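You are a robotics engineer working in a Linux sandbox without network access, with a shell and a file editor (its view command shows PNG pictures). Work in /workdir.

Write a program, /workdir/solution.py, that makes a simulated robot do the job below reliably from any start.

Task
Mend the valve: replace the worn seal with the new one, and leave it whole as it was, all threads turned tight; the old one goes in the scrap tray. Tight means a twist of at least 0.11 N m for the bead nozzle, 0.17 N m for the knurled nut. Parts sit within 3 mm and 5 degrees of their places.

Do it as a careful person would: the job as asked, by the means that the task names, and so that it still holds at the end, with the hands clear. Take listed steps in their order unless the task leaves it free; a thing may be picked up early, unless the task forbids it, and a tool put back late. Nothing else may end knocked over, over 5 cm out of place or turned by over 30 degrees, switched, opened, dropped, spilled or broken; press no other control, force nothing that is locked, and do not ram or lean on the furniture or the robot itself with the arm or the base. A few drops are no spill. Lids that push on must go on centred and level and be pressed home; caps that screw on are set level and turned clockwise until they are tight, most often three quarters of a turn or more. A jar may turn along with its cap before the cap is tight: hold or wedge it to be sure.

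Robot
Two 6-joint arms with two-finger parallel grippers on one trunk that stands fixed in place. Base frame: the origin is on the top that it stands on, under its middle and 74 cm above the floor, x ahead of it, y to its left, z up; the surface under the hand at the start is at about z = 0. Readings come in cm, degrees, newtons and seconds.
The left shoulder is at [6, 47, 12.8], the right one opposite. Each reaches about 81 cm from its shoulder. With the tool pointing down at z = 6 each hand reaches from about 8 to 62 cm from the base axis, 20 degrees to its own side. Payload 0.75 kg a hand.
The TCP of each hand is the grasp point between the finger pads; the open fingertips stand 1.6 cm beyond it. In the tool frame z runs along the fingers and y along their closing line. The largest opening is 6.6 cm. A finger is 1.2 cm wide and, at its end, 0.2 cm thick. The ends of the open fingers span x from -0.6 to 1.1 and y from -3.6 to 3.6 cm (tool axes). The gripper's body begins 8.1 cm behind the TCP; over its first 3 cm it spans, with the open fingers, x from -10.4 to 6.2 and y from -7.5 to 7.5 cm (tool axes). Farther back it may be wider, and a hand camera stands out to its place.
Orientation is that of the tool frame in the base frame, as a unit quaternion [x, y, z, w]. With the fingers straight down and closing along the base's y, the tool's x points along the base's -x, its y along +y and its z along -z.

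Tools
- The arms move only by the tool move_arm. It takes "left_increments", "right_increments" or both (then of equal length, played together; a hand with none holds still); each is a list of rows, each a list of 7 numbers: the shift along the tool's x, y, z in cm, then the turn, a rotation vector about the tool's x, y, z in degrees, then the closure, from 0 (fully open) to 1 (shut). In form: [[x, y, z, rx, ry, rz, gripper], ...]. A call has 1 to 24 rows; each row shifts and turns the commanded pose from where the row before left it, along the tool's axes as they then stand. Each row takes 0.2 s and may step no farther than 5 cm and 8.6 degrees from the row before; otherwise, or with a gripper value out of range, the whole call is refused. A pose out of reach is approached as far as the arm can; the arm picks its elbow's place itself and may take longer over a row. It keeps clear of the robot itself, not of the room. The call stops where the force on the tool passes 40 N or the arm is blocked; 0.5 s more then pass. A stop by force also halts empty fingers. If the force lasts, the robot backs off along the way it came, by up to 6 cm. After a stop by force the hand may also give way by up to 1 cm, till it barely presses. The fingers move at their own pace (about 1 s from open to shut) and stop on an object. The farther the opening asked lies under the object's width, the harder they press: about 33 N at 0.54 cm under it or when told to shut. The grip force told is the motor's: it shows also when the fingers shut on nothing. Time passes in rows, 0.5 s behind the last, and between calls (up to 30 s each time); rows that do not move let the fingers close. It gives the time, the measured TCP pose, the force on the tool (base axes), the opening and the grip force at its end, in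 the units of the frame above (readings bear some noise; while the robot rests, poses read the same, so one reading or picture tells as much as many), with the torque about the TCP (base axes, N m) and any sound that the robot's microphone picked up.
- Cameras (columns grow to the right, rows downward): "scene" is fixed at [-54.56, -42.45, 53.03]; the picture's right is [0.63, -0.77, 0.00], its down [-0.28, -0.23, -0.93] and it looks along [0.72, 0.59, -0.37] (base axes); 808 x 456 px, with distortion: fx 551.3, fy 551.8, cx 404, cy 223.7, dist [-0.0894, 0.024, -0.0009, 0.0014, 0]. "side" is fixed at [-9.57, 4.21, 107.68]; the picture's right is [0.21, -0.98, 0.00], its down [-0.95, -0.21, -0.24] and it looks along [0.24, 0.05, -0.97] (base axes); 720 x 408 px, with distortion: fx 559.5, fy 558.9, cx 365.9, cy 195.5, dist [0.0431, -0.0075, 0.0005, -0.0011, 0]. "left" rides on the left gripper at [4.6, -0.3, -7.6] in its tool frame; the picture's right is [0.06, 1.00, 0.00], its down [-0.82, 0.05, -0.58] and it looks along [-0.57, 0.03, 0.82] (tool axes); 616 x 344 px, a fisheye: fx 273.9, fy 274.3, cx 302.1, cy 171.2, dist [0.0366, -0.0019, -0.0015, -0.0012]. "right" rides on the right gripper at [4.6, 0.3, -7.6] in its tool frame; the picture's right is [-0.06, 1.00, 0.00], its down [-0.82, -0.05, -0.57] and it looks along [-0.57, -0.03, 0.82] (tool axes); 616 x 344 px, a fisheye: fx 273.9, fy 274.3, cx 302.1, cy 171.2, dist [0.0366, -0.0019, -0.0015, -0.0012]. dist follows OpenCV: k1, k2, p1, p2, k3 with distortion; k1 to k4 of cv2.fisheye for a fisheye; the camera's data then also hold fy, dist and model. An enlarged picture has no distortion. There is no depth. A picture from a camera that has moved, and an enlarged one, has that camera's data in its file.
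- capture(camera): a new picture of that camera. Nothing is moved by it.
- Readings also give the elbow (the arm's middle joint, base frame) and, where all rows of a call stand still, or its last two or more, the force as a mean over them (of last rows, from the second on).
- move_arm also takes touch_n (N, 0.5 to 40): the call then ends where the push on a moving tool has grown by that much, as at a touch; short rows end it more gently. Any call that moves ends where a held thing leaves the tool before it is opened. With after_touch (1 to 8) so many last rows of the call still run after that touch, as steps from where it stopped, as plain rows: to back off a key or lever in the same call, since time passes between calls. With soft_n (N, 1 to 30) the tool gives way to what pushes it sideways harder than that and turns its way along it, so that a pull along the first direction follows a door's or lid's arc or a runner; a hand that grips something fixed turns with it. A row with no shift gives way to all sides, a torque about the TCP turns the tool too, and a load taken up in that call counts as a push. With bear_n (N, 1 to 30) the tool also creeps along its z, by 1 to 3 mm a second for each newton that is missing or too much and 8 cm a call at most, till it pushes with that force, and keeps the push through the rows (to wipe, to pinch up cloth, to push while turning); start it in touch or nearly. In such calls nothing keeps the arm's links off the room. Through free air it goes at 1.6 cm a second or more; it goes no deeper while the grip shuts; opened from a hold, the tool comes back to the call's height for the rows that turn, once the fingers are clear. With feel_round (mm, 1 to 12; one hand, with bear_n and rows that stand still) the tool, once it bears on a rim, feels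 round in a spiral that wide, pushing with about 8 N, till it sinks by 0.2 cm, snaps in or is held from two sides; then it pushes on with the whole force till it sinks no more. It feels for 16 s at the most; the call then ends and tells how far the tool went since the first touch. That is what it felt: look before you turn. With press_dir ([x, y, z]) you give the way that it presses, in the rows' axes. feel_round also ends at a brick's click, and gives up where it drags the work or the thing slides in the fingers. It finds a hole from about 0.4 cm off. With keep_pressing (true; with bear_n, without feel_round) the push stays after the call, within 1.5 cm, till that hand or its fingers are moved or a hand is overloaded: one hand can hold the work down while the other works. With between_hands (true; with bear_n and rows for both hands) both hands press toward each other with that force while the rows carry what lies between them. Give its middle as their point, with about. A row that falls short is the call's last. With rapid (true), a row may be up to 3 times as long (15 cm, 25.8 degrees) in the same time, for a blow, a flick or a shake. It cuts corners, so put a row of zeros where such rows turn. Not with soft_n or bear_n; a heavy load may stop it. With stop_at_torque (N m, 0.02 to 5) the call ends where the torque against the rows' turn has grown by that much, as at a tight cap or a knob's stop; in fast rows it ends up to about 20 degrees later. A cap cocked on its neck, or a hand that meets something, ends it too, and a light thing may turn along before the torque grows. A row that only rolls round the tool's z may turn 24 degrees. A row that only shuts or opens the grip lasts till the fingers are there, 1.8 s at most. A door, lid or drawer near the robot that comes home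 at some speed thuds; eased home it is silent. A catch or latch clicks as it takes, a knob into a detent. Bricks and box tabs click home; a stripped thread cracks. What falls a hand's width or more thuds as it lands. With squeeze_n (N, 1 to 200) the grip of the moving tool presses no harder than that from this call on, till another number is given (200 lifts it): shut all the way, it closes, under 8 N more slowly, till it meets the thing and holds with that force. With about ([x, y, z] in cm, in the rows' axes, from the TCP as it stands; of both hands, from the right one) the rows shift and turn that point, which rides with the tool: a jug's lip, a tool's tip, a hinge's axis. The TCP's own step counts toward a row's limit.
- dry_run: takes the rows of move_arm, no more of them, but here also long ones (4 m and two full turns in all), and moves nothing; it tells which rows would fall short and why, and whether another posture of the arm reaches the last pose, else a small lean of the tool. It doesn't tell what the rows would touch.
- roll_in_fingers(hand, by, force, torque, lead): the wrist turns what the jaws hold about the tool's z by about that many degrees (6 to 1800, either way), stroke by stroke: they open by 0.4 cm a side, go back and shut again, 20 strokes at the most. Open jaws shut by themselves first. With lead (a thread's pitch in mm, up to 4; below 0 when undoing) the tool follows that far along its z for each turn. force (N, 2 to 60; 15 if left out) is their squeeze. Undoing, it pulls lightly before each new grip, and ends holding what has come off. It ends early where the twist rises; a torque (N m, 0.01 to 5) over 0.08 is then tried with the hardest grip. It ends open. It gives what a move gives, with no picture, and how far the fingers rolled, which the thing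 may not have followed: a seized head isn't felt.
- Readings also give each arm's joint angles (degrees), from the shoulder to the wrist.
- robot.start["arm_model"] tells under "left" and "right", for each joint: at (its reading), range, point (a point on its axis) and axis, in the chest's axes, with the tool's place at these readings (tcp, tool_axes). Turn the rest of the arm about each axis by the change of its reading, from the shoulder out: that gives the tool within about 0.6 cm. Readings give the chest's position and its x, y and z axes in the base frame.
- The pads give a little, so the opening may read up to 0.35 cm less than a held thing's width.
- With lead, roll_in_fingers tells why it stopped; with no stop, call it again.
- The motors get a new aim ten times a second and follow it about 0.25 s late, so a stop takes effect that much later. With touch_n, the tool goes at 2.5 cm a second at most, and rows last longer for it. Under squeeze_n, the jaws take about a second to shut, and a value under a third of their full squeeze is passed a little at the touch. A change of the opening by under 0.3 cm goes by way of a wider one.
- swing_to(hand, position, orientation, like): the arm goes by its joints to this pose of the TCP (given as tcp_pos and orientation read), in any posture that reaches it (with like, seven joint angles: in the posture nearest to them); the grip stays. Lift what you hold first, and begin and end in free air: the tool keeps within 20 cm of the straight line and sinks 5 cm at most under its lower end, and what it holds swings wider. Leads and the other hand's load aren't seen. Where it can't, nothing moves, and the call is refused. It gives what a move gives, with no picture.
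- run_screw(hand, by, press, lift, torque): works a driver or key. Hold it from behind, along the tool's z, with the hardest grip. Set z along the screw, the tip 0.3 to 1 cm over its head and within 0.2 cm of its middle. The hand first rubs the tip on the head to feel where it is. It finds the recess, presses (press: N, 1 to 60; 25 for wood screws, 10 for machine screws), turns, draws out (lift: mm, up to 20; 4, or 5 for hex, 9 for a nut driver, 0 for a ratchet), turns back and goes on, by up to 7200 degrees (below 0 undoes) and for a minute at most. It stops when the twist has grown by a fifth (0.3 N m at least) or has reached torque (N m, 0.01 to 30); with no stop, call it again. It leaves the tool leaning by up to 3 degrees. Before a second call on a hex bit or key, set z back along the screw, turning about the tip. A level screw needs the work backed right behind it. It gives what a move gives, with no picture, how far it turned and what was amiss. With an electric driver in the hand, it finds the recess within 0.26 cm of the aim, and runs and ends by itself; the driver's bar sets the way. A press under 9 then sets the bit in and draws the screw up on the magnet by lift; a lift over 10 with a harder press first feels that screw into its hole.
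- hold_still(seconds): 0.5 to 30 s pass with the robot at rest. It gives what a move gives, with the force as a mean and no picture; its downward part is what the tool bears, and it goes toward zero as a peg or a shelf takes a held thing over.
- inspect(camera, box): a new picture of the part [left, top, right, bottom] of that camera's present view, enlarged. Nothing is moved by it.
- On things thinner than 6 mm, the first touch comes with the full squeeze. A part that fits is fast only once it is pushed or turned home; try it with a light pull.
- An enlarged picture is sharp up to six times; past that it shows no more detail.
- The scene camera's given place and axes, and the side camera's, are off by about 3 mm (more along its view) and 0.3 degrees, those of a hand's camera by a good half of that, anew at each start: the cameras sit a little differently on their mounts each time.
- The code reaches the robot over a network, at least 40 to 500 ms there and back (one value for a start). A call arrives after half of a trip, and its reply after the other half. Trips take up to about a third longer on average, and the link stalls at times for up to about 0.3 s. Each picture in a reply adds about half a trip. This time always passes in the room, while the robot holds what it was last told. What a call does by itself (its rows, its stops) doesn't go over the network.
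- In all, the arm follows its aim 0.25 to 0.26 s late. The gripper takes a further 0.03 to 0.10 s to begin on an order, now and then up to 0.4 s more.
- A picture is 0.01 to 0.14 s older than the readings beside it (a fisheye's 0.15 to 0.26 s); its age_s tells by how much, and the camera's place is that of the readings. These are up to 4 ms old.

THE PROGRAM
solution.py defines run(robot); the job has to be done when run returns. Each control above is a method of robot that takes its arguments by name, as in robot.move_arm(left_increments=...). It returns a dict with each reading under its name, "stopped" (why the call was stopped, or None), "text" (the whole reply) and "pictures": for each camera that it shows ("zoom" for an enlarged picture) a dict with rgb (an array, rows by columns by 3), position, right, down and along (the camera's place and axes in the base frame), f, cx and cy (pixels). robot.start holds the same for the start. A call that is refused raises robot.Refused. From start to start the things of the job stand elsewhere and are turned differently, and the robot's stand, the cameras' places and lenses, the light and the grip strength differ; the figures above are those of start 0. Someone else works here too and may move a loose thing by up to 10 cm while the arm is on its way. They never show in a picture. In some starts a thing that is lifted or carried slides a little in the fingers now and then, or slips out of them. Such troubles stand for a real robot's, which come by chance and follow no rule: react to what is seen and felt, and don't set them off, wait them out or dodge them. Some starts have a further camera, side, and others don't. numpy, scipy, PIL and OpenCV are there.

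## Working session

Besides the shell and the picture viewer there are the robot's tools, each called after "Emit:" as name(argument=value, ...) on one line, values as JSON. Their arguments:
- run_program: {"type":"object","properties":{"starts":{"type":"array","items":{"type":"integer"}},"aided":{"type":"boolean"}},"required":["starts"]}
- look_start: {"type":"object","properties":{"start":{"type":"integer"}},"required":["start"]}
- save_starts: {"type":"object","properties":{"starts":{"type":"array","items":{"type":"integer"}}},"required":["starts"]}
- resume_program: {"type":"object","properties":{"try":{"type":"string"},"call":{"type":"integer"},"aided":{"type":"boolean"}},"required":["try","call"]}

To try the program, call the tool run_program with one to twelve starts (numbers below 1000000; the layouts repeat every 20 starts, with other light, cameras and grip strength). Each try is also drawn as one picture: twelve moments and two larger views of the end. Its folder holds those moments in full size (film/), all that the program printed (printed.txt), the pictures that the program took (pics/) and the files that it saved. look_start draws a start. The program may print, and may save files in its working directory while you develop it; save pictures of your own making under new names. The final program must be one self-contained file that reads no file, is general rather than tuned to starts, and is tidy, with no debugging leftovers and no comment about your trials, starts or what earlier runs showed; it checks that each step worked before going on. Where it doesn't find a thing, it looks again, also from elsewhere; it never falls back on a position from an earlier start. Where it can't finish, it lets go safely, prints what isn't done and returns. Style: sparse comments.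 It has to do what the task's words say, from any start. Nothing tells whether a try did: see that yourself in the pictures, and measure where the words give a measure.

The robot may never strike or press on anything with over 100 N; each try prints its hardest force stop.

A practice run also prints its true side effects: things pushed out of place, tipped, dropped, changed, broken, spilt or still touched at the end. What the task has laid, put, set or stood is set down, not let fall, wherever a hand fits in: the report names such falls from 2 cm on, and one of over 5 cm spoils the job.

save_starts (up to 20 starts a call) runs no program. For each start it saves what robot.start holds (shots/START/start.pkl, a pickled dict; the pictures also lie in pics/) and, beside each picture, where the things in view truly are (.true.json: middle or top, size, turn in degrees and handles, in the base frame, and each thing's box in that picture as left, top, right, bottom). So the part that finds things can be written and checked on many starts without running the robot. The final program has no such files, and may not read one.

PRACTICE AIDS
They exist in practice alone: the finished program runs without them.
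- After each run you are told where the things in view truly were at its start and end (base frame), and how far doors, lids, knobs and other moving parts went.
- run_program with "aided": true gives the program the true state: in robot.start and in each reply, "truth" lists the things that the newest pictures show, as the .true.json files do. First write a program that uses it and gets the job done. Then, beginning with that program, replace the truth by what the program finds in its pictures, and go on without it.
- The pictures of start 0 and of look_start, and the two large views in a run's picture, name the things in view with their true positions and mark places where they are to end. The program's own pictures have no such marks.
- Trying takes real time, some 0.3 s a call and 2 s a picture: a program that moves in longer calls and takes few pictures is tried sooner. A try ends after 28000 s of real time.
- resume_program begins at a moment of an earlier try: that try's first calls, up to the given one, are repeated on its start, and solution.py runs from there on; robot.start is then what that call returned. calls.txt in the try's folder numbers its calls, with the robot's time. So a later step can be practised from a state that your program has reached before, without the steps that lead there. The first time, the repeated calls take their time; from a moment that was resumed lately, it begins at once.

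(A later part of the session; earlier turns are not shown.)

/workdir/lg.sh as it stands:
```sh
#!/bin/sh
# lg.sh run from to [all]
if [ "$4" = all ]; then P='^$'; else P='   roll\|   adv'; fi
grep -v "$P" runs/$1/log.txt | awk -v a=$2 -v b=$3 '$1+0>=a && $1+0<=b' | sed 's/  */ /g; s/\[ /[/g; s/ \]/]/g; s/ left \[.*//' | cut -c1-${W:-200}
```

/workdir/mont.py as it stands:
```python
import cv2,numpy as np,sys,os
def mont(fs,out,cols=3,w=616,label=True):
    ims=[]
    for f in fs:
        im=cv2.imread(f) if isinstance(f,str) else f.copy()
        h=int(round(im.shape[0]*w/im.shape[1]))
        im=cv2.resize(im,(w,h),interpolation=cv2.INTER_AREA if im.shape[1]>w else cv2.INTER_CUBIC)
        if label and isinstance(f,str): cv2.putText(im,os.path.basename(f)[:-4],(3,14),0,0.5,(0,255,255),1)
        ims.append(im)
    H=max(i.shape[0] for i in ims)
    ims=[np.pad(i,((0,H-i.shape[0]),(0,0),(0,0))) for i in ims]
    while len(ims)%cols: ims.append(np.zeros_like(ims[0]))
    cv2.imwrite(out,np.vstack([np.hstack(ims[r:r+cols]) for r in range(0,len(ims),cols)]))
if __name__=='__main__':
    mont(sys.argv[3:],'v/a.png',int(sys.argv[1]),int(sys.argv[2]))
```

```bash
cd /workdir && W=230 ./lg.sh 028_start5 70 230 | grep -v "lower\|lift\|grip "; echo; W=230 ./lg.sh 028_start16 70 130 | grep -v "lift"
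```

```text
 77 163.3 TEXT heard: thud
 77 163.3 TESTDROP ('knurled nut', 'off')
 77 163.3 !!!! Trouble: test drop.
 77 163.3 >> recover
 81 169.1 travel right p[0. -4.6 19.] t[-0. -0.] y90.0 miss [0.1 0.11 0.29 -0.67 0.27 -0.32] calls 1
 83 170.3 spot knurled nut False [0.11] exp [0. -4.6 12.] TRUE [([0.0, 4.6, 13.0], 0.0, 0), ([6.2, 0.2, 1.2], 251.0, 90)]
 83 170.3 >> search knurled nut
 84 173.7 travel right p[-3.31 -10.96 16.] t[-0. -0.] y74.0 miss [-0.03 0.18 0.39 -0.46 0.38 0.52] calls 1
 86 174.8 hints knurled nut [array([-3.59, -2.48, 0.97]), array([6.9 , 0.18, 0.]), array([-3.41, 39.59, 0.])]
 87 177.4 travel right p[-7.53 -9.42 11.97] t[-0. -0.] y66.0 miss [0.22 -0.05 0.49 -0.57 0.24 -0.1] calls 1
 89 178.5 spot knurled nut False [0.38, 0.49, 0.45, 0.35] exp [-3.59 -2.48 0.97] TRUE [([0.0, 4.6, 13.0], 0.0, 0), ([6.2, 0.2, 1.2], 251.0, 90)]
 90 189.2 travel right p[6.9 -4.82 21.] t[-0. -0.] y90.0 miss [-0.2 -0.12 0.54 -0.34 -0.02 -0.26] calls 1
 92 190.3 spot knurled nut True [0.52, 0.68, 0.61, 'sh0.75'] p[7.64 0.2 1.38] t[57.1 -4.2] y175.8 tilt 92 exp [6.9 0.18 0.] TRUE [([0.0, 4.6, 13.0], 0.0, 0), ([6.2, 0.2, 1.2], 251.0, 90)]
 92 190.3 ==== test righting
 92 190.3 >> move knurled nut right
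 92 190.3 >> take knurled nut 
 95 207.5 travel right p[7.22 0.23 9.32] t[17.7 -1.3] y-4.2 miss [0.01 0.07 0.35 0.43 0. 0.26] calls 2
 97 208.6 spot knurled nut True [0.58, 'sh0.66'] p[6.94 0.53 1.2] t[57. -5.7] y174.3 tilt 92 exp [7.64 0.2 1.38] TRUE [([0.0, 4.6, 13.0], 0.0, 0), ([6.2, 0.2, 1.2], 251.0, 90)]
 105 217.0 spot knurled nut True [0.57, 'sh0.66'] p[6.94 0.44 0.88] t[57.1 -4.4] y175.6 tilt 92 exp [6.94 0.53 1.2] TRUE [([0.0, 4.6, 13.0], 0.0, 0), ([6.2, 0.2, 1.2], 251.0, 90)]
 112 225.8 !!!! Trouble: the fingers missed the knurled nut.
 112 225.8 >> recover
 117 233.2 >> search knurled nut
 119 239.4 travel right p[7.74 -1.5 16.] t[-0. -0.] y82.0 miss [0.02 0.04 -0.37 -1.09 0.5 0.] calls 2
 121 240.6 hints knurled nut [array([6.54, 0.6 , 0.]), array([-7.26, -3.27, 0.])]
 122 243.5 travel right p[7.33 -1.32 16.] t[-0. -0.] y82.0 miss [0.25 -0.13 -0.42 -1.17 0.59 -0.16] calls 1
 124 244.6 spot knurled nut True [0.54, 0.62, 0.5, 'sh0.68'] p[4.31 0.71 1.46] t[-57. 5.] y-5.0 tilt 92 exp [6.54 0.6 0.] TRUE [([0.0, 4.6, 13.0], 0.0, 0), ([6.3, 0.4, 1.2], 267.0, 90)]
 124 244.6 >> move knurled nut right
 124 244.6 !!!! Trouble: no hand can get at the knurled nut.
 124 244.6 >> recover
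 127 260.1 >> search knurled nut
 128 262.3 travel right p[4.31 -4.29 21.] t[-0. -0.] y90.0 miss [0.26 -0.03 -0.01 -0.79 0.6 -0.47] calls 1
 130 263.4 hints knurled nut [array([0.29, -6.4 , 0.97]), array([4.29, 2.77, 0.97]), array([-9.34, 41.86, 0.])]
 131 267.6 travel right p[-2.79 -11.42 11.97] t[-0. -0.] y74.0 miss [0.08 0.04 0.35 -0.64 0.34 0.14] calls 1
 133 268.8 spot knurled nut False [0.12, 0.37, 0.11, 0.16] exp [0.29 -6.4 0.97] TRUE [([0.0, 4.6, 13.0], 0.0, 0), ([6.3, 0.4, 1.2], 267.0, 90)]
 134 276.7 travel right p[4.29 -2.23 21.97] t[-0. -0.] y90.0 miss [-0.04 -0.31 0.54 -0.13 -0.28 -0.29] calls 1
 136 277.9 spot knurled nut True [0.29, 0.63, 0.33, 'sh0.56'] p[4.85 1.17 2.48] t[57.3 0.1] y-179.9 tilt 92 exp [4.29 2.77 0.97] TRUE [([0.0, 4.6, 13.0], 0.0, 0), ([6.3, 0.4, 1.2], 267.0, 90)]
 136 277.9 >> move knurled nut right
 136 277.9 >> take knurled nut 
 141 299.9 travel right p[4.15 1.45 10.81] t[26.9 12.9] y179.6 miss [0.06 -0.07 0.16 -0.2 0.04 -0.1] calls 4
 143 301.1 spot knurled nut False [0.31] exp [4.85 1.17 2.48] TRUE [([0.0, 4.6, 13.0], 0.0, 0), ([6.3, 0.4, 1.2], 267.0, 90)]
 143 301.1 !!!! Trouble: the knurled nut is not where it was.
 143 301.1 >> recover
 146 305.1 TEXT right hand out of reach, approached as far as the arm can: row 2 (row 2: joint 5 at its end (1 is at the shoulder); short by 0.8 cm and 0.0 degrees)
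 148 307.5 TEXT right hand out of reach, approached as far as the arm can: row 2 (row 2: joint 5 at its end (1 is at the shoulder); short by 1.0 cm and 0.0 degrees)
 149 308.7 >> take new seal
 157 320.9 travel right p[-4.17 -14.4 9.41] t[-0. 0.] y105.0 miss [-0.07 -0.06 -0.13 0.06 -0.01 0.32] calls 7
 159 322.0 spot new seal True [0.71, 'sh0.98'] p[-4.04 -14.73 -0.1] t[-0. 0.] y0.0 tilt 0 exp [-4.1 -14.64 -0.24] TRUE [([-4.0, -14.7, 1.0], 233.0, 0)]
 164 327.8 spot new seal True [0.73, 'sh0.98'] p[-4.02 -14.74 -0.02] t[-0. -0.] y0.0 tilt 0 exp [-4.04 -14.73 -0.1] TRUE [([-4.0, -14.7, 1.0], 233.0, 0)]
 177 346.6 ==== test righting seal
 177 346.6 >> search new seal
 178 350.3 travel right p[-3.99 -16.36 16.] t[-0. -0.] y90.0 miss [-0.43 -0.38 -1.71 -0.59 0.81 0.09] calls 1
 180 351.5 hints new seal [array([-4.09, -11.25, 0.])]
 181 354.3 travel right p[-5.62 -14.79 11.] t[-0. -0.] y82.0 miss [-0.2 -0.26 -1.25 -0.53 0.25 0.04] calls 1
 183 355.5 spot new seal True [0.73, 0.59, 0.44, 'sh0.98'] p[-4.13 -10.94 -0.14] t[-0. -0.] y104.8 tilt 0 exp [-4.09 -11.25 0.] TRUE [([-4.1, -11.0, 1.0], 223.0, 0)]
 183 355.5 >> move new seal right
 183 355.5 >> take new seal 
 187 369.6 travel right p[-4.13 -11.27 9.49] t[-0. -28.6] y90.0 miss [-0.16 -0.08 -0.08 0.15 -0.07 0.16] calls 3
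 189 370.7 spot new seal True [0.76, 'sh0.99'] p[-4.16 -10.94 -0.11] t[0. -0.] y104.8 tilt 0 exp [-4.13 -10.94 -0.14] TRUE [([-4.1, -11.0, 1.0], 223.0, 0)]
 194 376.3 spot new seal True [0.74, 'sh0.98'] p[-4.13 -10.94 -0.04] t[0. -0.] y104.8 tilt 0 exp [-4.16 -10.94 -0.11] TRUE [([-4.1, -11.0, 1.0], 223.0, 0)]
 202 386.9 >> put 
 205 390.9 travel right p[-12. -13.61 6.68] t[0.1 -29.3] y90.0 miss [-0.12 -0.12 -0.04 -0.37 0.08 0.06] calls 3
 207 392.1 measure new seal True [0.71, 0.71] slid [-0.14 -0.04 0.05 -0.07 -0.2 0.] g [1.13 -0.04 2.41] slant 30.6 p[-11.98 -13.51 4.] t[-0. 0.2] y90.1 TRUE [([-12.0, -13.6, 5.2], 222.0, 0)]
 220 409.3 >> search new seal
 221 411.8 travel right p[-11.82 -16.65 16.] t[-0. -0.] y90.0 miss [-0.46 -0.48 -1.72 -0.59 0.52 -0.38] calls 1
 223 413.0 hints new seal [array([-11.82, -13.63, 0.])]
 224 415.2 travel right p[-11.82 -15.63 11.] t[-0. -0.] y90.0 miss [-0.22 -0.28 -1.13 -0.52 0.28 -0.49] calls 1
 226 416.4 spot new seal True [0.74, 0.62, 0.47, 'sh0.98'] p[-11.86 -13.32 -0.15] t[-0. -0.] y89.6 tilt 0 exp [-11.82 -13.63 0.] TRUE [([-11.9, -13.3, 1.0], 222.0, 0)]
 226 416.4 DONE 20:04:28
 226 416.4 !!!! done, real 550

 70 151.7 grip None p[0.01 -4.54 14.66] t[-0. 0.1] y41.4 load [-1.7 0.05] F [0.1, 1.6, 0.7] Mz 0.01 w 2.38 33.1
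 77 159.5 TEXT heard: thud
 77 159.5 grip None p[-0.2 -6.2 16.64] t[0.2 0.3] y41.4 load [0.5 0.03] F [2.6, 4.7, 1.2] Mz 0.01 w 3.89 0.1
 77 159.5 TESTDROP ('knurled nut', 'off')
 77 159.5 !!!! Trouble: test drop.
 77 159.5 >> recover
 78 160.9 grip None p[-0.22 -6.19 16.64] t[0.2 0.2] y41.4 load [0.1 -0.14] F [-0.5, 0.5, 0.8] Mz -0.01 w 5.21 0.1
 82 166.0 travel right p[0. -4.6 19.] t[-0. -0.] y90.0 miss [0.1 -0.04 0.34 -0.05 -0.3 0.22] calls 2
 84 167.1 spot knurled nut False [0.17] exp [0. -4.6 12.] TRUE [([0.0, 4.6, 13.0], 0.0, 0), ([4.2, -14.3, 1.3], 116.0, 90)]
 84 167.1 >> search knurled nut
 85 169.8 travel right p[-0.23 -9.66 16.] t[-0. -0.] y90.0 miss [0.01 0.3 0.04 -0.76 0.14 0.23] calls 1
 87 170.9 hints knurled nut [array([4.19, -14.33, 0.]), array([38.38, 1.42, 0.]), array([-1.78, -5.84, 0.97])]
 88 174.6 travel right p[4.19 -16.33 11.] t[-0. -0.] y90.0 miss [0.01 0.26 0.13 -0.7 0.24 0.24] calls 1
 90 175.7 spot knurled nut True [0.67, 0.7, 0.61, 'sh0.71'] p[2.95 -14.73 1.62] t[-53.7 -19.9] y20.3 tilt 92 exp [4.19 -14.33 0.] TRUE [([0.0, 4.6, 13.0], 0.0, 0), ([4.2, -14.3, 1.3], 116.0, 90)]
 90 175.7 ==== test righting
 90 175.7 >> move knurled nut right
 90 175.7 >> take knurled nut 
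 91 185.2 grip None p[4.12 -16.15 11.14] t[0.2 0.6] y90.2 load [-0.9 0.13] F [2.2, 1.9, -0.1] Mz -0.02 w 4.2 0.1
 92 189.9 travel right p[3.78 -14.73 9.78] t[7. -13.2] y-160.3 miss [-0.21 0.02 0.53 0.1 -0.1 -0.05] calls 1
 94 191.1 spot knurled nut True [0.57, 'sh0.66'] p[3.46 -14.75 1.03] t[-47.8 -31.5] y33.4 tilt 92 exp [2.95 -14.73 1.62] TRUE [([0.0, 4.6, 13.0], 0.0, 0), ([4.2, -14.3, 1.3], 116.0, 90)]
 101 198.1 TEXT right hand out of reach, approached as far as the arm can: row 1 (row 1: joint 6 at its end (1 is at the shoulder); short by 0.5 cm and 1.0 degrees)
 102 199.0 TEXT right hand out of reach, approached as far as the arm can: row 1 (row 1: joint 6 at its end (1 is at the shoulder); short by 0.4 cm and 1.0 degrees)
 103 200.2 TEXT right hand out of reach, approached as far as the arm can: row 3 (row 3: joint 6 at its end (1 is at the shoulder); short by 0.6 cm and 1.0 degrees)
 104 201.2 TEXT right hand out of reach, approached as far as the arm can: row 2 (row 2: joint 6 at its end (1 is at the shoulder); short by 0.8 cm and 1.0 degrees)
 105 202.2 TEXT right hand out of reach, approached as far as the arm can: row 2 (row 2: joint 6 at its end (1 is at the shoulder); short by 0.9 cm and 1.0 degrees)
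 106 203.2 TEXT right hand out of reach, approached as far as the arm can: row 2 (row 2: joint 6 at its end (1 is at the shoulder); short by 0.9 cm and 1.0 degrees)
 107 204.3 TEXT right hand out of reach, approached as far as the arm can: row 2 (row 2: joint 6 at its end (1 is at the shoulder); short by 1.0 cm and 1.0 degrees)
 108 205.4 TEXT right hand out of reach, approached as far as the arm can: row 2 (row 2: joint 6 at its end (1 is at the shoulder); short by 0.9 cm and 1.0 degrees)
 109 206.4 TEXT right hand out of reach, approached as far as the arm can: row 2 (row 2: joint 6 at its end (1 is at the shoulder); short by 0.8 cm and 1.0 degrees)
 110 207.4 TEXT right hand out of reach, approached as far as the arm can: row 2 (row 2: joint 6 at its end (1 is at the shoulder); short by 0.6 cm and 1.0 degrees)
 111 208.3 TEXT right hand out of reach, approached as far as the arm can: row 1 (row 1: joint 6 at its end (1 is at the shoulder); short by 0.6 cm and 1.0 degrees)
 112 209.1 TEXT right hand out of reach, approached as far as the arm can: row 1 (row 1: joint 6 at its end (1 is at the shoulder); short by 0.5 cm and 1.0 degrees)
 113 210.0 TEXT right hand out of reach, approached as far as the arm can: row 1 (row 1: joint 6 at its end (1 is at the shoulder); short by 0.4 cm and 1.0 degrees)
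 114 210.8 TEXT right hand out of reach, approached as far as the arm can: row 1 (row 1: joint 6 at its end (1 is at the shoulder); short by 0.4 cm and 1.0 degrees)
 115 211.7 TEXT right hand out of reach, approached as far as the arm can: row 1 (row 1: joint 6 at its end (1 is at the shoulder); short by 0.4 cm and 2.0 degrees)
 115 211.7 lower False p[3.91 -14.42 5.43] t[6.9 -10.3] y-149.4 load [1.8 -0.14] F [0.5, 0.1, 1.6] Mz 0.04 w 4.2 0.0
 115 211.7 !!!! Trouble: the fingers met something over the knurled nut.
 115 211.7 >> recover
 116 212.7 grip None p[3.9 -14.43 5.42] t[6.9 -10.3] y-149.4 load [2.3 -0.12] F [0.0, -1.2, 2.1] Mz 0.03 w 5.49 0.1
 120 217.4 >> search knurled nut
 121 224.3 !!!! Trouble: the right arm fell short.
 121 224.3 >> recover
 122 225.4 grip None p[-1.16 -8.08 23.23] t[-3. 17.6] y72.9 load [-2.7 0.17] F [1.4, 0.5, -0.6] Mz -0.02 w 6.58 0.1
 122 225.4 >> search knurled nut
 123 227.8 TEXT right hand out of reach, approached as far as the arm can: row 3 (row 3: joint 5 at its end (1 is at the shoulder); short by 2.0 cm and 4.0 degrees)
 123 227.8 !!!! Trouble: the right arm fell short.
 123 227.8 >> recover
 124 228.7 grip None p[-1.73 -3.52 24.79] t[-2.9 23.1] y67.0 load [-3.1 -0.2] F [-2.7, -7.1, -3.7] Mz 0.06 w 6.58 0.0
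 124 228.7 >> take new seal
 125 230.0 grip None p[-1.7 -3.53 24.8] t[-2.9 23.2] y67.0 load [1.3 0.06] F [-1.7, -3.8, -2.4] Mz 0.03 w 3.2 0.0
 126 230.9 TEXT right hand out of reach, approached as far as the arm can: row 1 (row 1: joint 5 at its end (1 is at the shoulder); short by 2.1 cm and 4.0 degrees)
 126 230.9 !!!! Trouble: the right arm fell short.
 126 230.9 >> recover
 127 232.0 grip None p[-1.7 -3.51 24.79] t[-2.9 23.1] y66.6 load [1.2 0.08] F [-2.0, -5.2, -2.5] Mz 0.0 w 4.51 0.0
 127 232.0 >> take new seal
 128 233.0 grip None p[-1.71 -3.49 24.7] t[-2.7 23.5] y66.5 load [-2.3 -0.11] F [-2.2, -6.6, -4.8] Mz 0.04 w 3.21 0.0
 129 234.0 TEXT right hand out of reach, approached as far as the arm can: row 1 (row 1: joint 5 at its end (1 is at the shoulder); short by 2.1 cm and 3.0 degrees)
 129 234.0 !!!! Trouble: the right arm fell short.
 129 234.0 >> recover
 130 235.9 grip None p[-1.74 -3.52 24.74] t[-2.7 23.6] y66.7 load [-0.2 -0.05] F [0.3, -3.0, -2.7] Mz 0.0 w 4.46 0.1
 130 235.9 ==== test righting seal
 130 235.9 DONE 20:00:43
 130 235.9 !!!! done, real 300
```

```bash
cd /workdir && python3 mont.py 4 480 $(for s in 5 7 13 14 16 19; do ls runs/028_start$s/o*spot.jpg | sed -n '2,5p'; done)
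```

```text
(no output)
```

View /workdir/v/a.png

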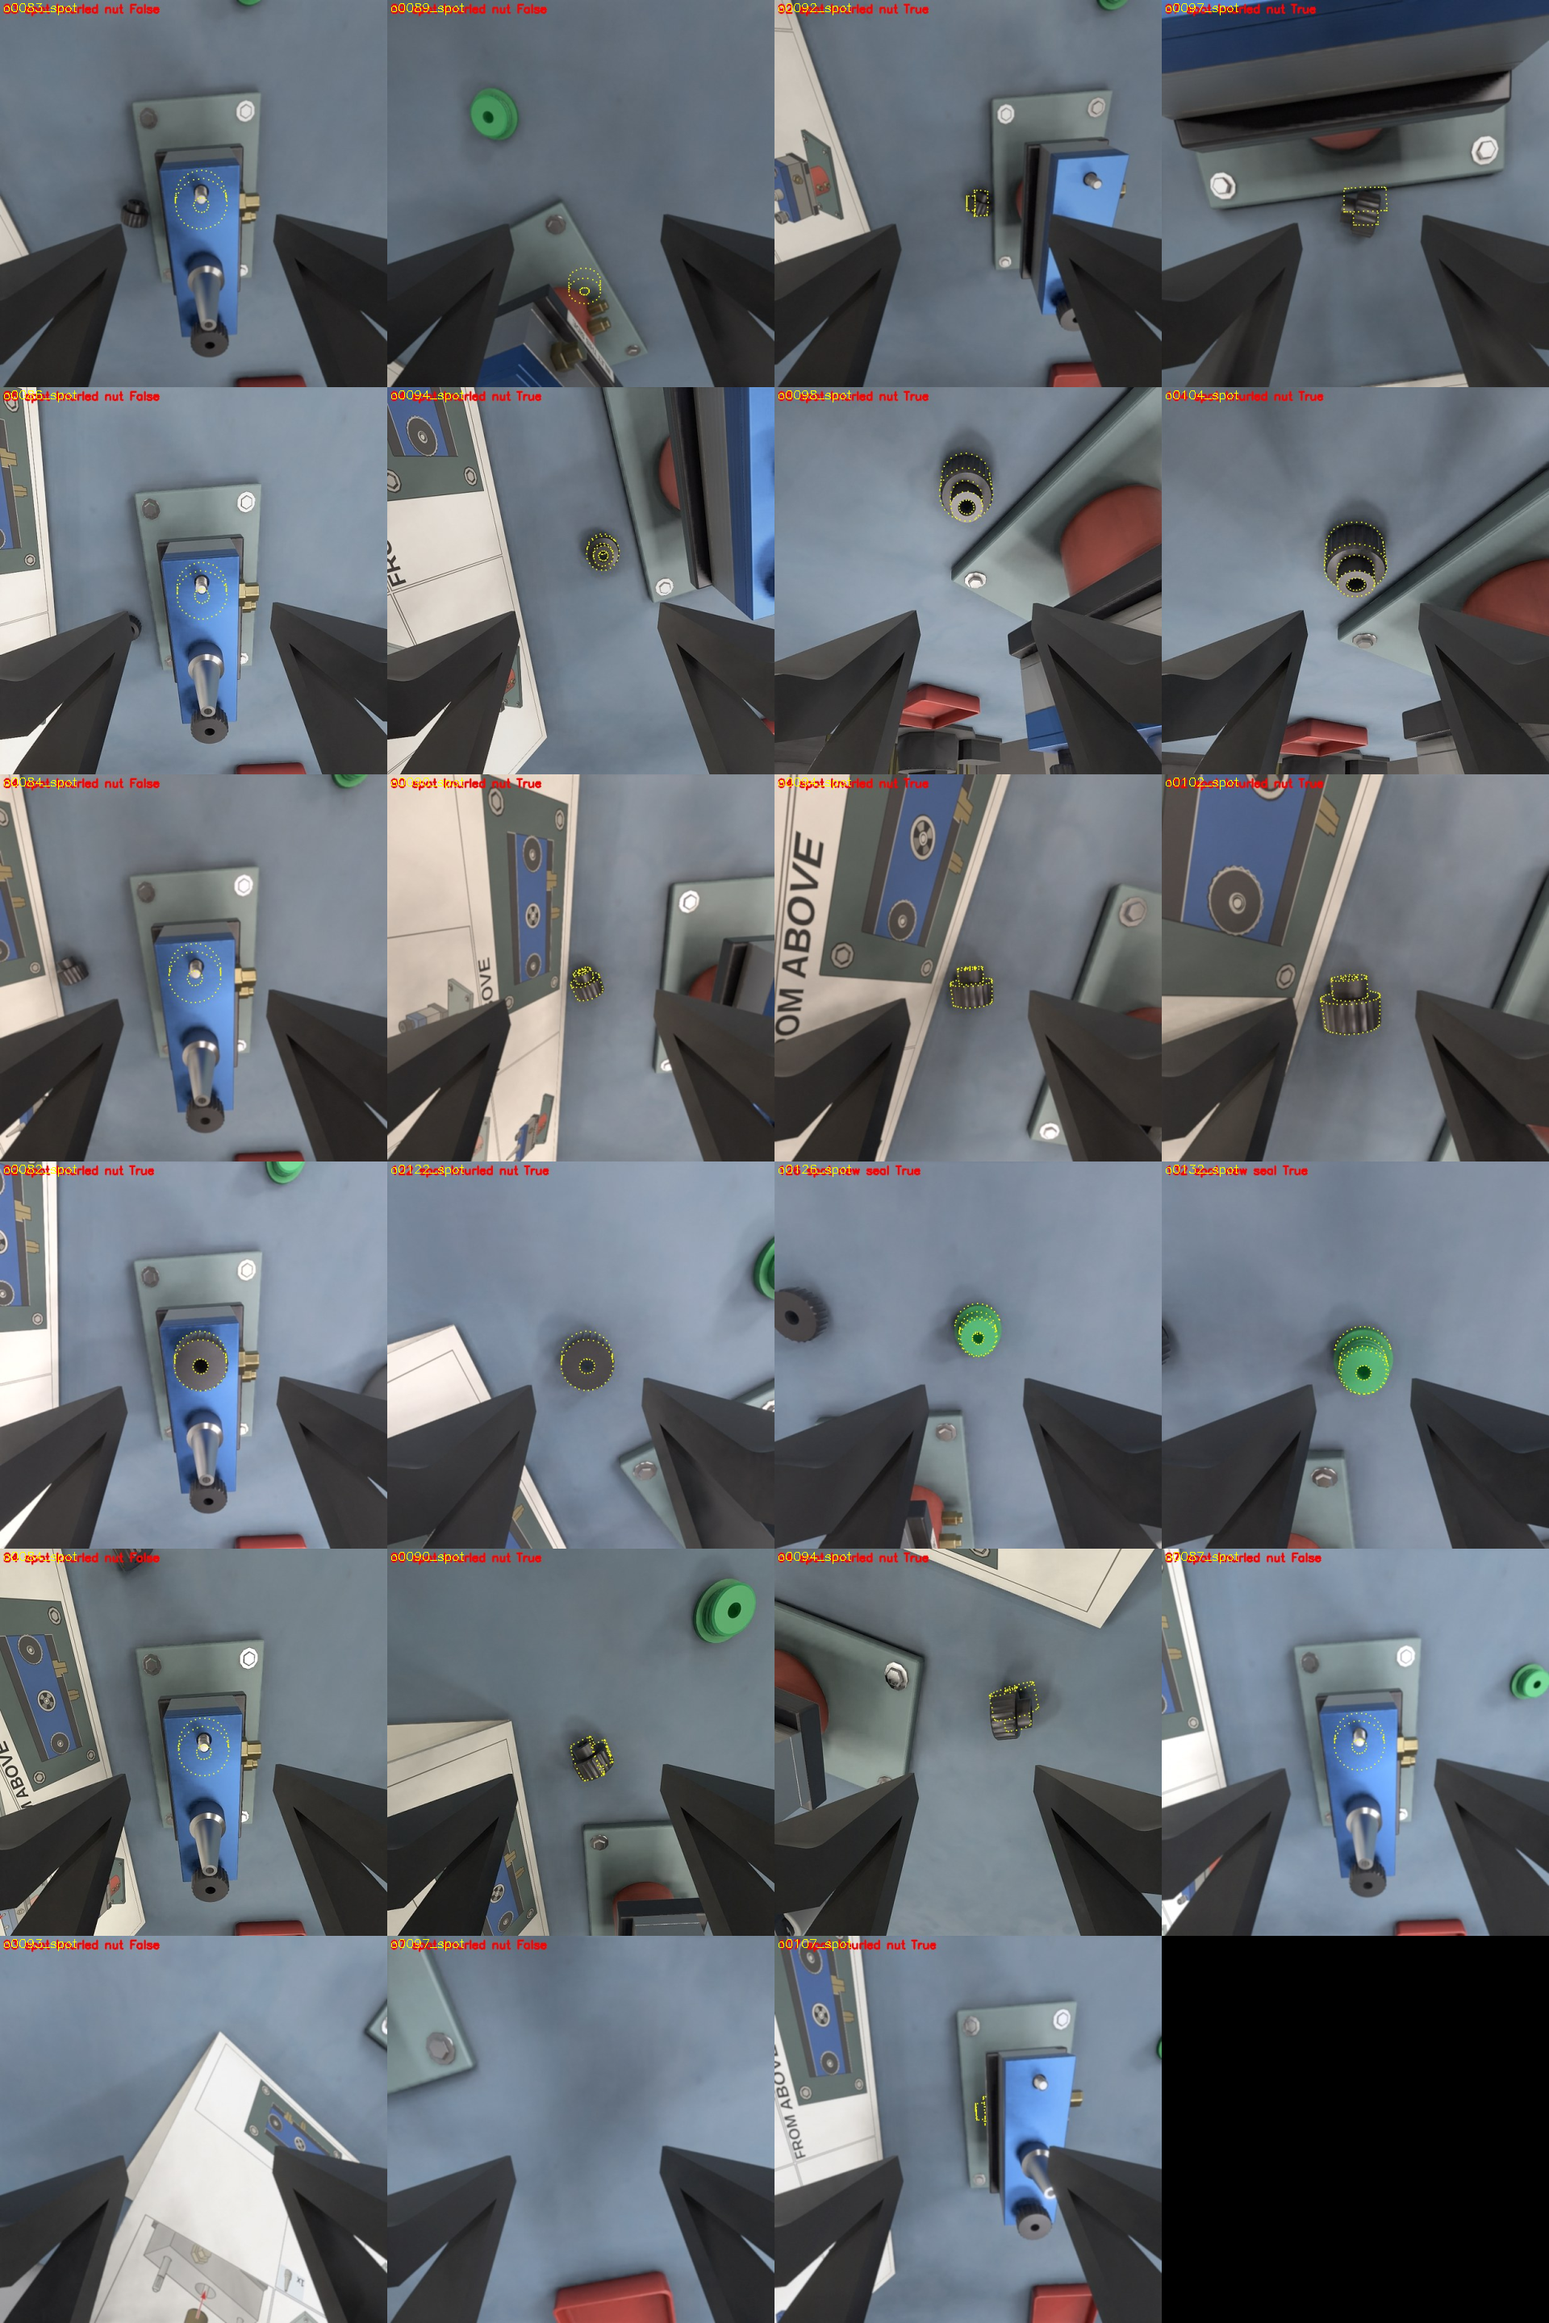

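```bash
cd /workdir && W=210 ./lg.sh 028_start7 94 330 | grep -v "lift\|grip \|lower True\|travel" | sed 's/(\[0.0, 4.6, 13.0\], 0.0, 0), //' | cut -c1-190| awk '!/out of reach/ || ++c<6'; W=150 ./lg.sh 028_start7 296 304 all
```

```text
 94 185.0 spot knurled nut True [0.71, 0.65, 0.78, 'sh0.77'] p[7.7 3.44 2.34] t[0. 0.] y42.0 tilt 180 exp [7.75 2.84 0.] TRUE [([7.8, 3.2, 1.0], 48.0, 180)]
 94 185.0 ==== test righting
 94 185.0 >> move knurled nut right
 94 185.0 >> take knurled nut 
 98 209.5 spot knurled nut True [0.74, 'sh0.61'] p[7.7 3.25 2.3] t[0. -0.] y42.0 tilt 180 exp [7.7 3.44 2.34] TRUE [([7.8, 3.2, 1.0], 48.0, 180)]
 104 216.1 spot knurled nut True [0.72, 'sh0.57'] p[7.76 3.22 2.27] t[0. -0.] y42.0 tilt 180 exp [7.7 3.25 2.3] TRUE [([7.8, 3.2, 1.0], 48.0, 180)]
 113 227.9 >> put 
 119 237.8 measure knurled nut True [0.68, 0.68] slid [-0.1 -0.06 0.1 -0.26 -1.98 0.] g [-0.28 -0.06 0.09] slant -151.8 p[-8.97 -15. 6.06] t[-0.3 -2.1] y90.1 TRUE [([-9.3, -14.5, 5.2
 128 249.4 lower False p[-8.93 -14.77 1.91] t[-0.4 -0.7] y90.1 load [6.5 -0.11] F [-0.9, -3.4, 8.0] Mz 0.07 w 2.37 33.1
 132 254.6 >> search knurled nut
 135 258.7 hints knurled nut [array([-9.11, -14.79, 0.]), array([9.36, 34.99, 0.]), array([-5.16, 41.68, 0.])]
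 138 262.7 spot knurled nut True [0.68, 0.66, 0.77, 'sh0.68'] p[-9.03 -14.74 2.04] t[0. -0.] y90.1 tilt 180 exp [-9.11 -14.79 0.] TRUE [([-9.3, -14.2, 1.0], 8.0, 180)]
 138 262.7 >> move knurled nut right
 138 262.7 >> take knurled nut 
 142 272.8 spot knurled nut True [0.7, 'sh0.52'] p[-9.1 -14.78 1.79] t[0. -0.] y90.1 tilt 180 exp [-9.03 -14.74 2.04] TRUE [([-9.3, -14.2, 1.0], 8.0, 180)]
 149 280.0 spot knurled nut True [0.7, 'sh0.39'] p[-9.04 -14.86 1.81] t[0. -0.] y90.1 tilt 180 exp [-9.1 -14.78 1.79] TRUE [([-9.3, -14.2, 1.0], 8.0, 180)]
 157 290.8 >> put 
 160 296.4 measure knurled nut True [0.7, 0.64] slid [-0.05 -0.06 0.03 -0.63 -0.58 0.01] g [-0.45 -0.06 0.33] slant -140.7 p[-9.47 -14.6 6.08] t[-27.7 49.] y119.5 TRUE [([-9.4, -14.9
 168 306.8 lower False p[-9.46 -14.17 1.57] t[-28.7 48.6] y120.5 load [9.9 -0.05] F [-1.6, -1.6, 11.4] Mz -0.03 w 2.37 33.0
 172 312.3 >> search knurled nut
 175 317.5 hints knurled nut [array([-9.51, -14.93, 0.])]
 178 321.6 spot knurled nut True [0.63, 0.78, 0.64, 'sh0.66'] p[-9.92 -14.21 1.23] t[-28.7 49.6] y-60.0 tilt 92 exp [-9.51 -14.93 0.] TRUE [([-9.7, -14.6, 1.3], -63.0, 90)]
 178 321.6 >> move knurled nut right
 178 321.6 >> take knurled nut 
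 183 334.0 spot knurled nut True [0.79, 'sh0.45'] p[-10.07 -14.19 1.14] t[-28. 50.] y-60.7 tilt 92 exp [-9.92 -14.21 1.23] TRUE [([-9.7, -14.6, 1.3], -63.0, 90)]
 189 340.6 spot knurled nut True [0.76, 'sh0.33'] p[-10.03 -14.18 1.13] t[-28.2 49.9] y-60.6 tilt 92 exp [-10.07 -14.19 1.14] TRUE [([-9.7, -14.6, 1.3], -63.0, 90)]
 197 351.4 >> put 
 200 355.9 measure knurled nut True [0.76, 0.76] slid [-0.12 -0.04 0.07 -0.12 2.19 -0.] g [-0.76 -0.04 1.64] slant -57.7 p[-9.13 -15.11 4.79] t[8.6 -15.] y119.9 TRUE [([-9.4, -14.8, 
 209 367.1 lower False p[-9.15 -14.76 0.13] t[9.6 -16.7] y120.1 load [8.1 0.03] F [-2.3, -0.1, 9.8] Mz -0.07 w 2.37 32.7
 213 372.6 >> search knurled nut
 216 377.5 hints knurled nut [array([-9.29, -14.71, 0.]), array([-5.39, 41.92, 0.])]
 219 381.7 spot knurled nut True [0.8, 0.6, 0.47, 'sh0.73'] p[-9.36 -14.73 -0.4] t[0. -0.] y120.1 tilt 0 exp [-9.29 -14.71 0.] TRUE [([-9.6, -14.4, 1.0], 210.0, 0)]
 219 381.7 >> take new seal
 223 391.5 spot new seal True [0.78, 'sh0.98'] p[-3.82 -24.21 -0.26] t[-0. -0.] y-0.0 tilt 0 exp [-3.74 -24.07 -0.38] TRUE [([-4.1, -24.1, 1.0], -30.0, 0)]
 229 398.0 spot new seal True [0.79, 'sh0.98'] p[-3.82 -24.28 -0.16] t[-0. -0.] y0.0 tilt 0 exp [-3.82 -24.21 -0.26] TRUE [([-4.1, -24.1, 1.0], -30.0, 0)]
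 241 414.5 ==== test righting seal
 241 414.5 >> search new seal
 244 418.8 hints new seal [array([-4.76, -35.24, 0.])]
 247 422.4 spot new seal True [0.33, 0.43, 0.82, 'sh0.98'] p[-4.73 -34.88 1.3] t[-0. 0.] y90.3 tilt 180 exp [-4.76 -35.24 0.] TRUE [([-5.2, -35.2, 1.0], 205.0, 180)]
 247 422.4 >> move new seal right
 247 422.4 >> take new seal 
 251 431.4 spot new seal True [0.82, 'sh0.98'] p[-4.56 -35.58 1.44] t[-0. 0.] y90.3 tilt 180 exp [-4.73 -34.88 1.3] TRUE [([-5.2, -35.2, 1.0], 205.0, 180)]
 258 438.8 spot new seal True [0.82, 'sh0.77'] p[-4.67 -35.6 1.66] t[-0. 0.] y90.3 tilt 180 exp [-4.56 -35.58 1.44] TRUE [([-5.2, -35.2, 1.0], 205.0, 180)]
 265 448.2 >> put 
 268 454.9 measure new seal True [0.81, 0.81] slid [-0. -0.04 -0.35 0.28 0.49 0.] g [0.85 -0.05 0.02] slant 140.2 p[-1.13 -19.27 6.24] t[27.4 -48.4] y119.7 TRUE [([-1.7, -18.5, 6.1], -85.0, 
 277 466.9 lower False p[-1. -18.78 1.37] t[27.4 -48.7] y119.4 load [12. 0.09] F [-1.5, -2.6, 13.9] Mz 0.02 w 2.34 32.8
 281 472.5 >> search new seal
 284 477.4 hints new seal [array([-1.47, -18.39, 0.])]
 287 481.0 spot new seal True [0.47, 0.71, 0.56, 'sh0.96'] p[-1. -18.79 0.66] t[27.6 -48.5] y119.6 tilt 103 exp [-1.47 -18.39 0.] TRUE [([-1.7, -18.1, 1.2], -83.0, 102)]
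 287 481.0 >> move new seal right
 287 481.0 >> take new seal 
 292 489.1 spot new seal True [0.73, 'sh0.97'] p[-1. -19.13 -0.16] t[27.3 -48.7] y119.3 tilt 103 exp [-1. -18.79 0.66] TRUE [([-1.7, -18.1, 1.2], -83.0, 102)]
 300 497.3 spot new seal True [0.63, 'sh0.98'] p[-1.06 -19.18 0.34] t[26.7 -49.] y118.6 tilt 103 exp [-1. -19.13 -0.16] TRUE [([-1.7, -18.1, 1.2], -83.0, 102)]
 304 502.8 lower False p[-1.99 -17.44 1.61] t[-6. 11.3] y118.2 load [10.2 0.13] F [-2.2, -2.6, 11.3] Mz -0.02 w 3.65 0.1
 304 502.8 !!!! Trouble: the fingers met something over the new seal.
 304 502.8 >> recover
 309 509.7 >> search new seal
 312 514.0 hints new seal [array([-1.5 , -18.35, 0.])]
 315 517.5 spot new seal True [0.48, 0.76, 0.57, 'sh0.95'] p[-1. -18.91 1.02] t[28. -48.3] y120.1 tilt 103 exp [-1.5 -18.35 0.] TRUE [([-1.7, -18.1, 1.2], -83.0, 102)]
 315 517.5 >> move new seal right
 315 517.5 >> take new seal 
 320 527.5 spot new seal True [0.69, 'sh0.93'] p[-0.96 -19.13 1.15] t[28.1 -48.2] y120.3 tilt 103 exp [-1. -18.91 1.02] TRUE [([-1.7, -18.1, 1.2], -83.0, 102)]
 327 534.5 spot new seal True [0.69, 'sh0.93'] p[-0.99 -19.17 1.38] t[27.8 -48.4] y119.9 tilt 103 exp [-0.96 -19.13 1.15] TRUE [([-1.7, -18.1, 1.2], -83.0, 102)]
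 296 494.1 adv p[-1.92 -17.43 5.66] t[-6.3 11.] y119.3 load [2.8 -0.04] F [-0.2, 0.8, 1.8] Mz -0.03 w 3.73 0.0
 297 495.3 adv p[-1.95 -17.49 4.11] t[-6.2 10.9] y119.5 load [3. -0.06] F [-0.2, 0.2, 2.0] Mz -0.06 w 3.73 0.0
 298 496.2 adv p[-1.78 -17.47 3.45] t[-6.5 11.3] y119.3 load [3.3 -0.04] F [1.2, 1.2, 2.3] Mz -0.02 w 3.73 0.1
 298 496.2 lower True p[-1.78 -17.47 3.45] t[-6.5 11.3] y119.3 load [0. 0.] F [1.2, 1.2, 2.3] Mz -0.02 w 3.73 0.1
 300 497.3 spot new seal True [0.63, 'sh0.98'] p[-1.06 -19.18 0.34] t[26.7 -49.] y118.6 tilt 103 exp [-1. -19.13 -0.16] TRUE [([-1.7, -18.1, 1.2], -83
 302 500.2 adv p[-2. -17.38 2.74] t[-5.8 11.6] y118.3 load [1.2 0.12] F [0.4, 0.2, 2.3] Mz -0.04 w 3.73 0.2
 303 501.5 adv p[-1.98 -17.43 2.06] t[-6. 11.4] y118.5 load [2. 0.15] F [0.3, 0.7, 3.1] Mz -0.05 w 3.73 0.1
 304 502.8 adv p[-1.99 -17.44 1.61] t[-6. 11.3] y118.2 load [10.2 0.13] F [-2.2, -2.6, 11.3] Mz -0.02 w 3.65 0.1
 304 502.8 lower False p[-1.99 -17.44 1.61] t[-6. 11.3] y118.2 load [10.2 0.13] F [-2.2, -2.6, 11.3] Mz -0.02 w 3.65 0.1
 304 502.8 !!!! Trouble: the fingers met something over the new seal.
 304 502.8 >> recover
```

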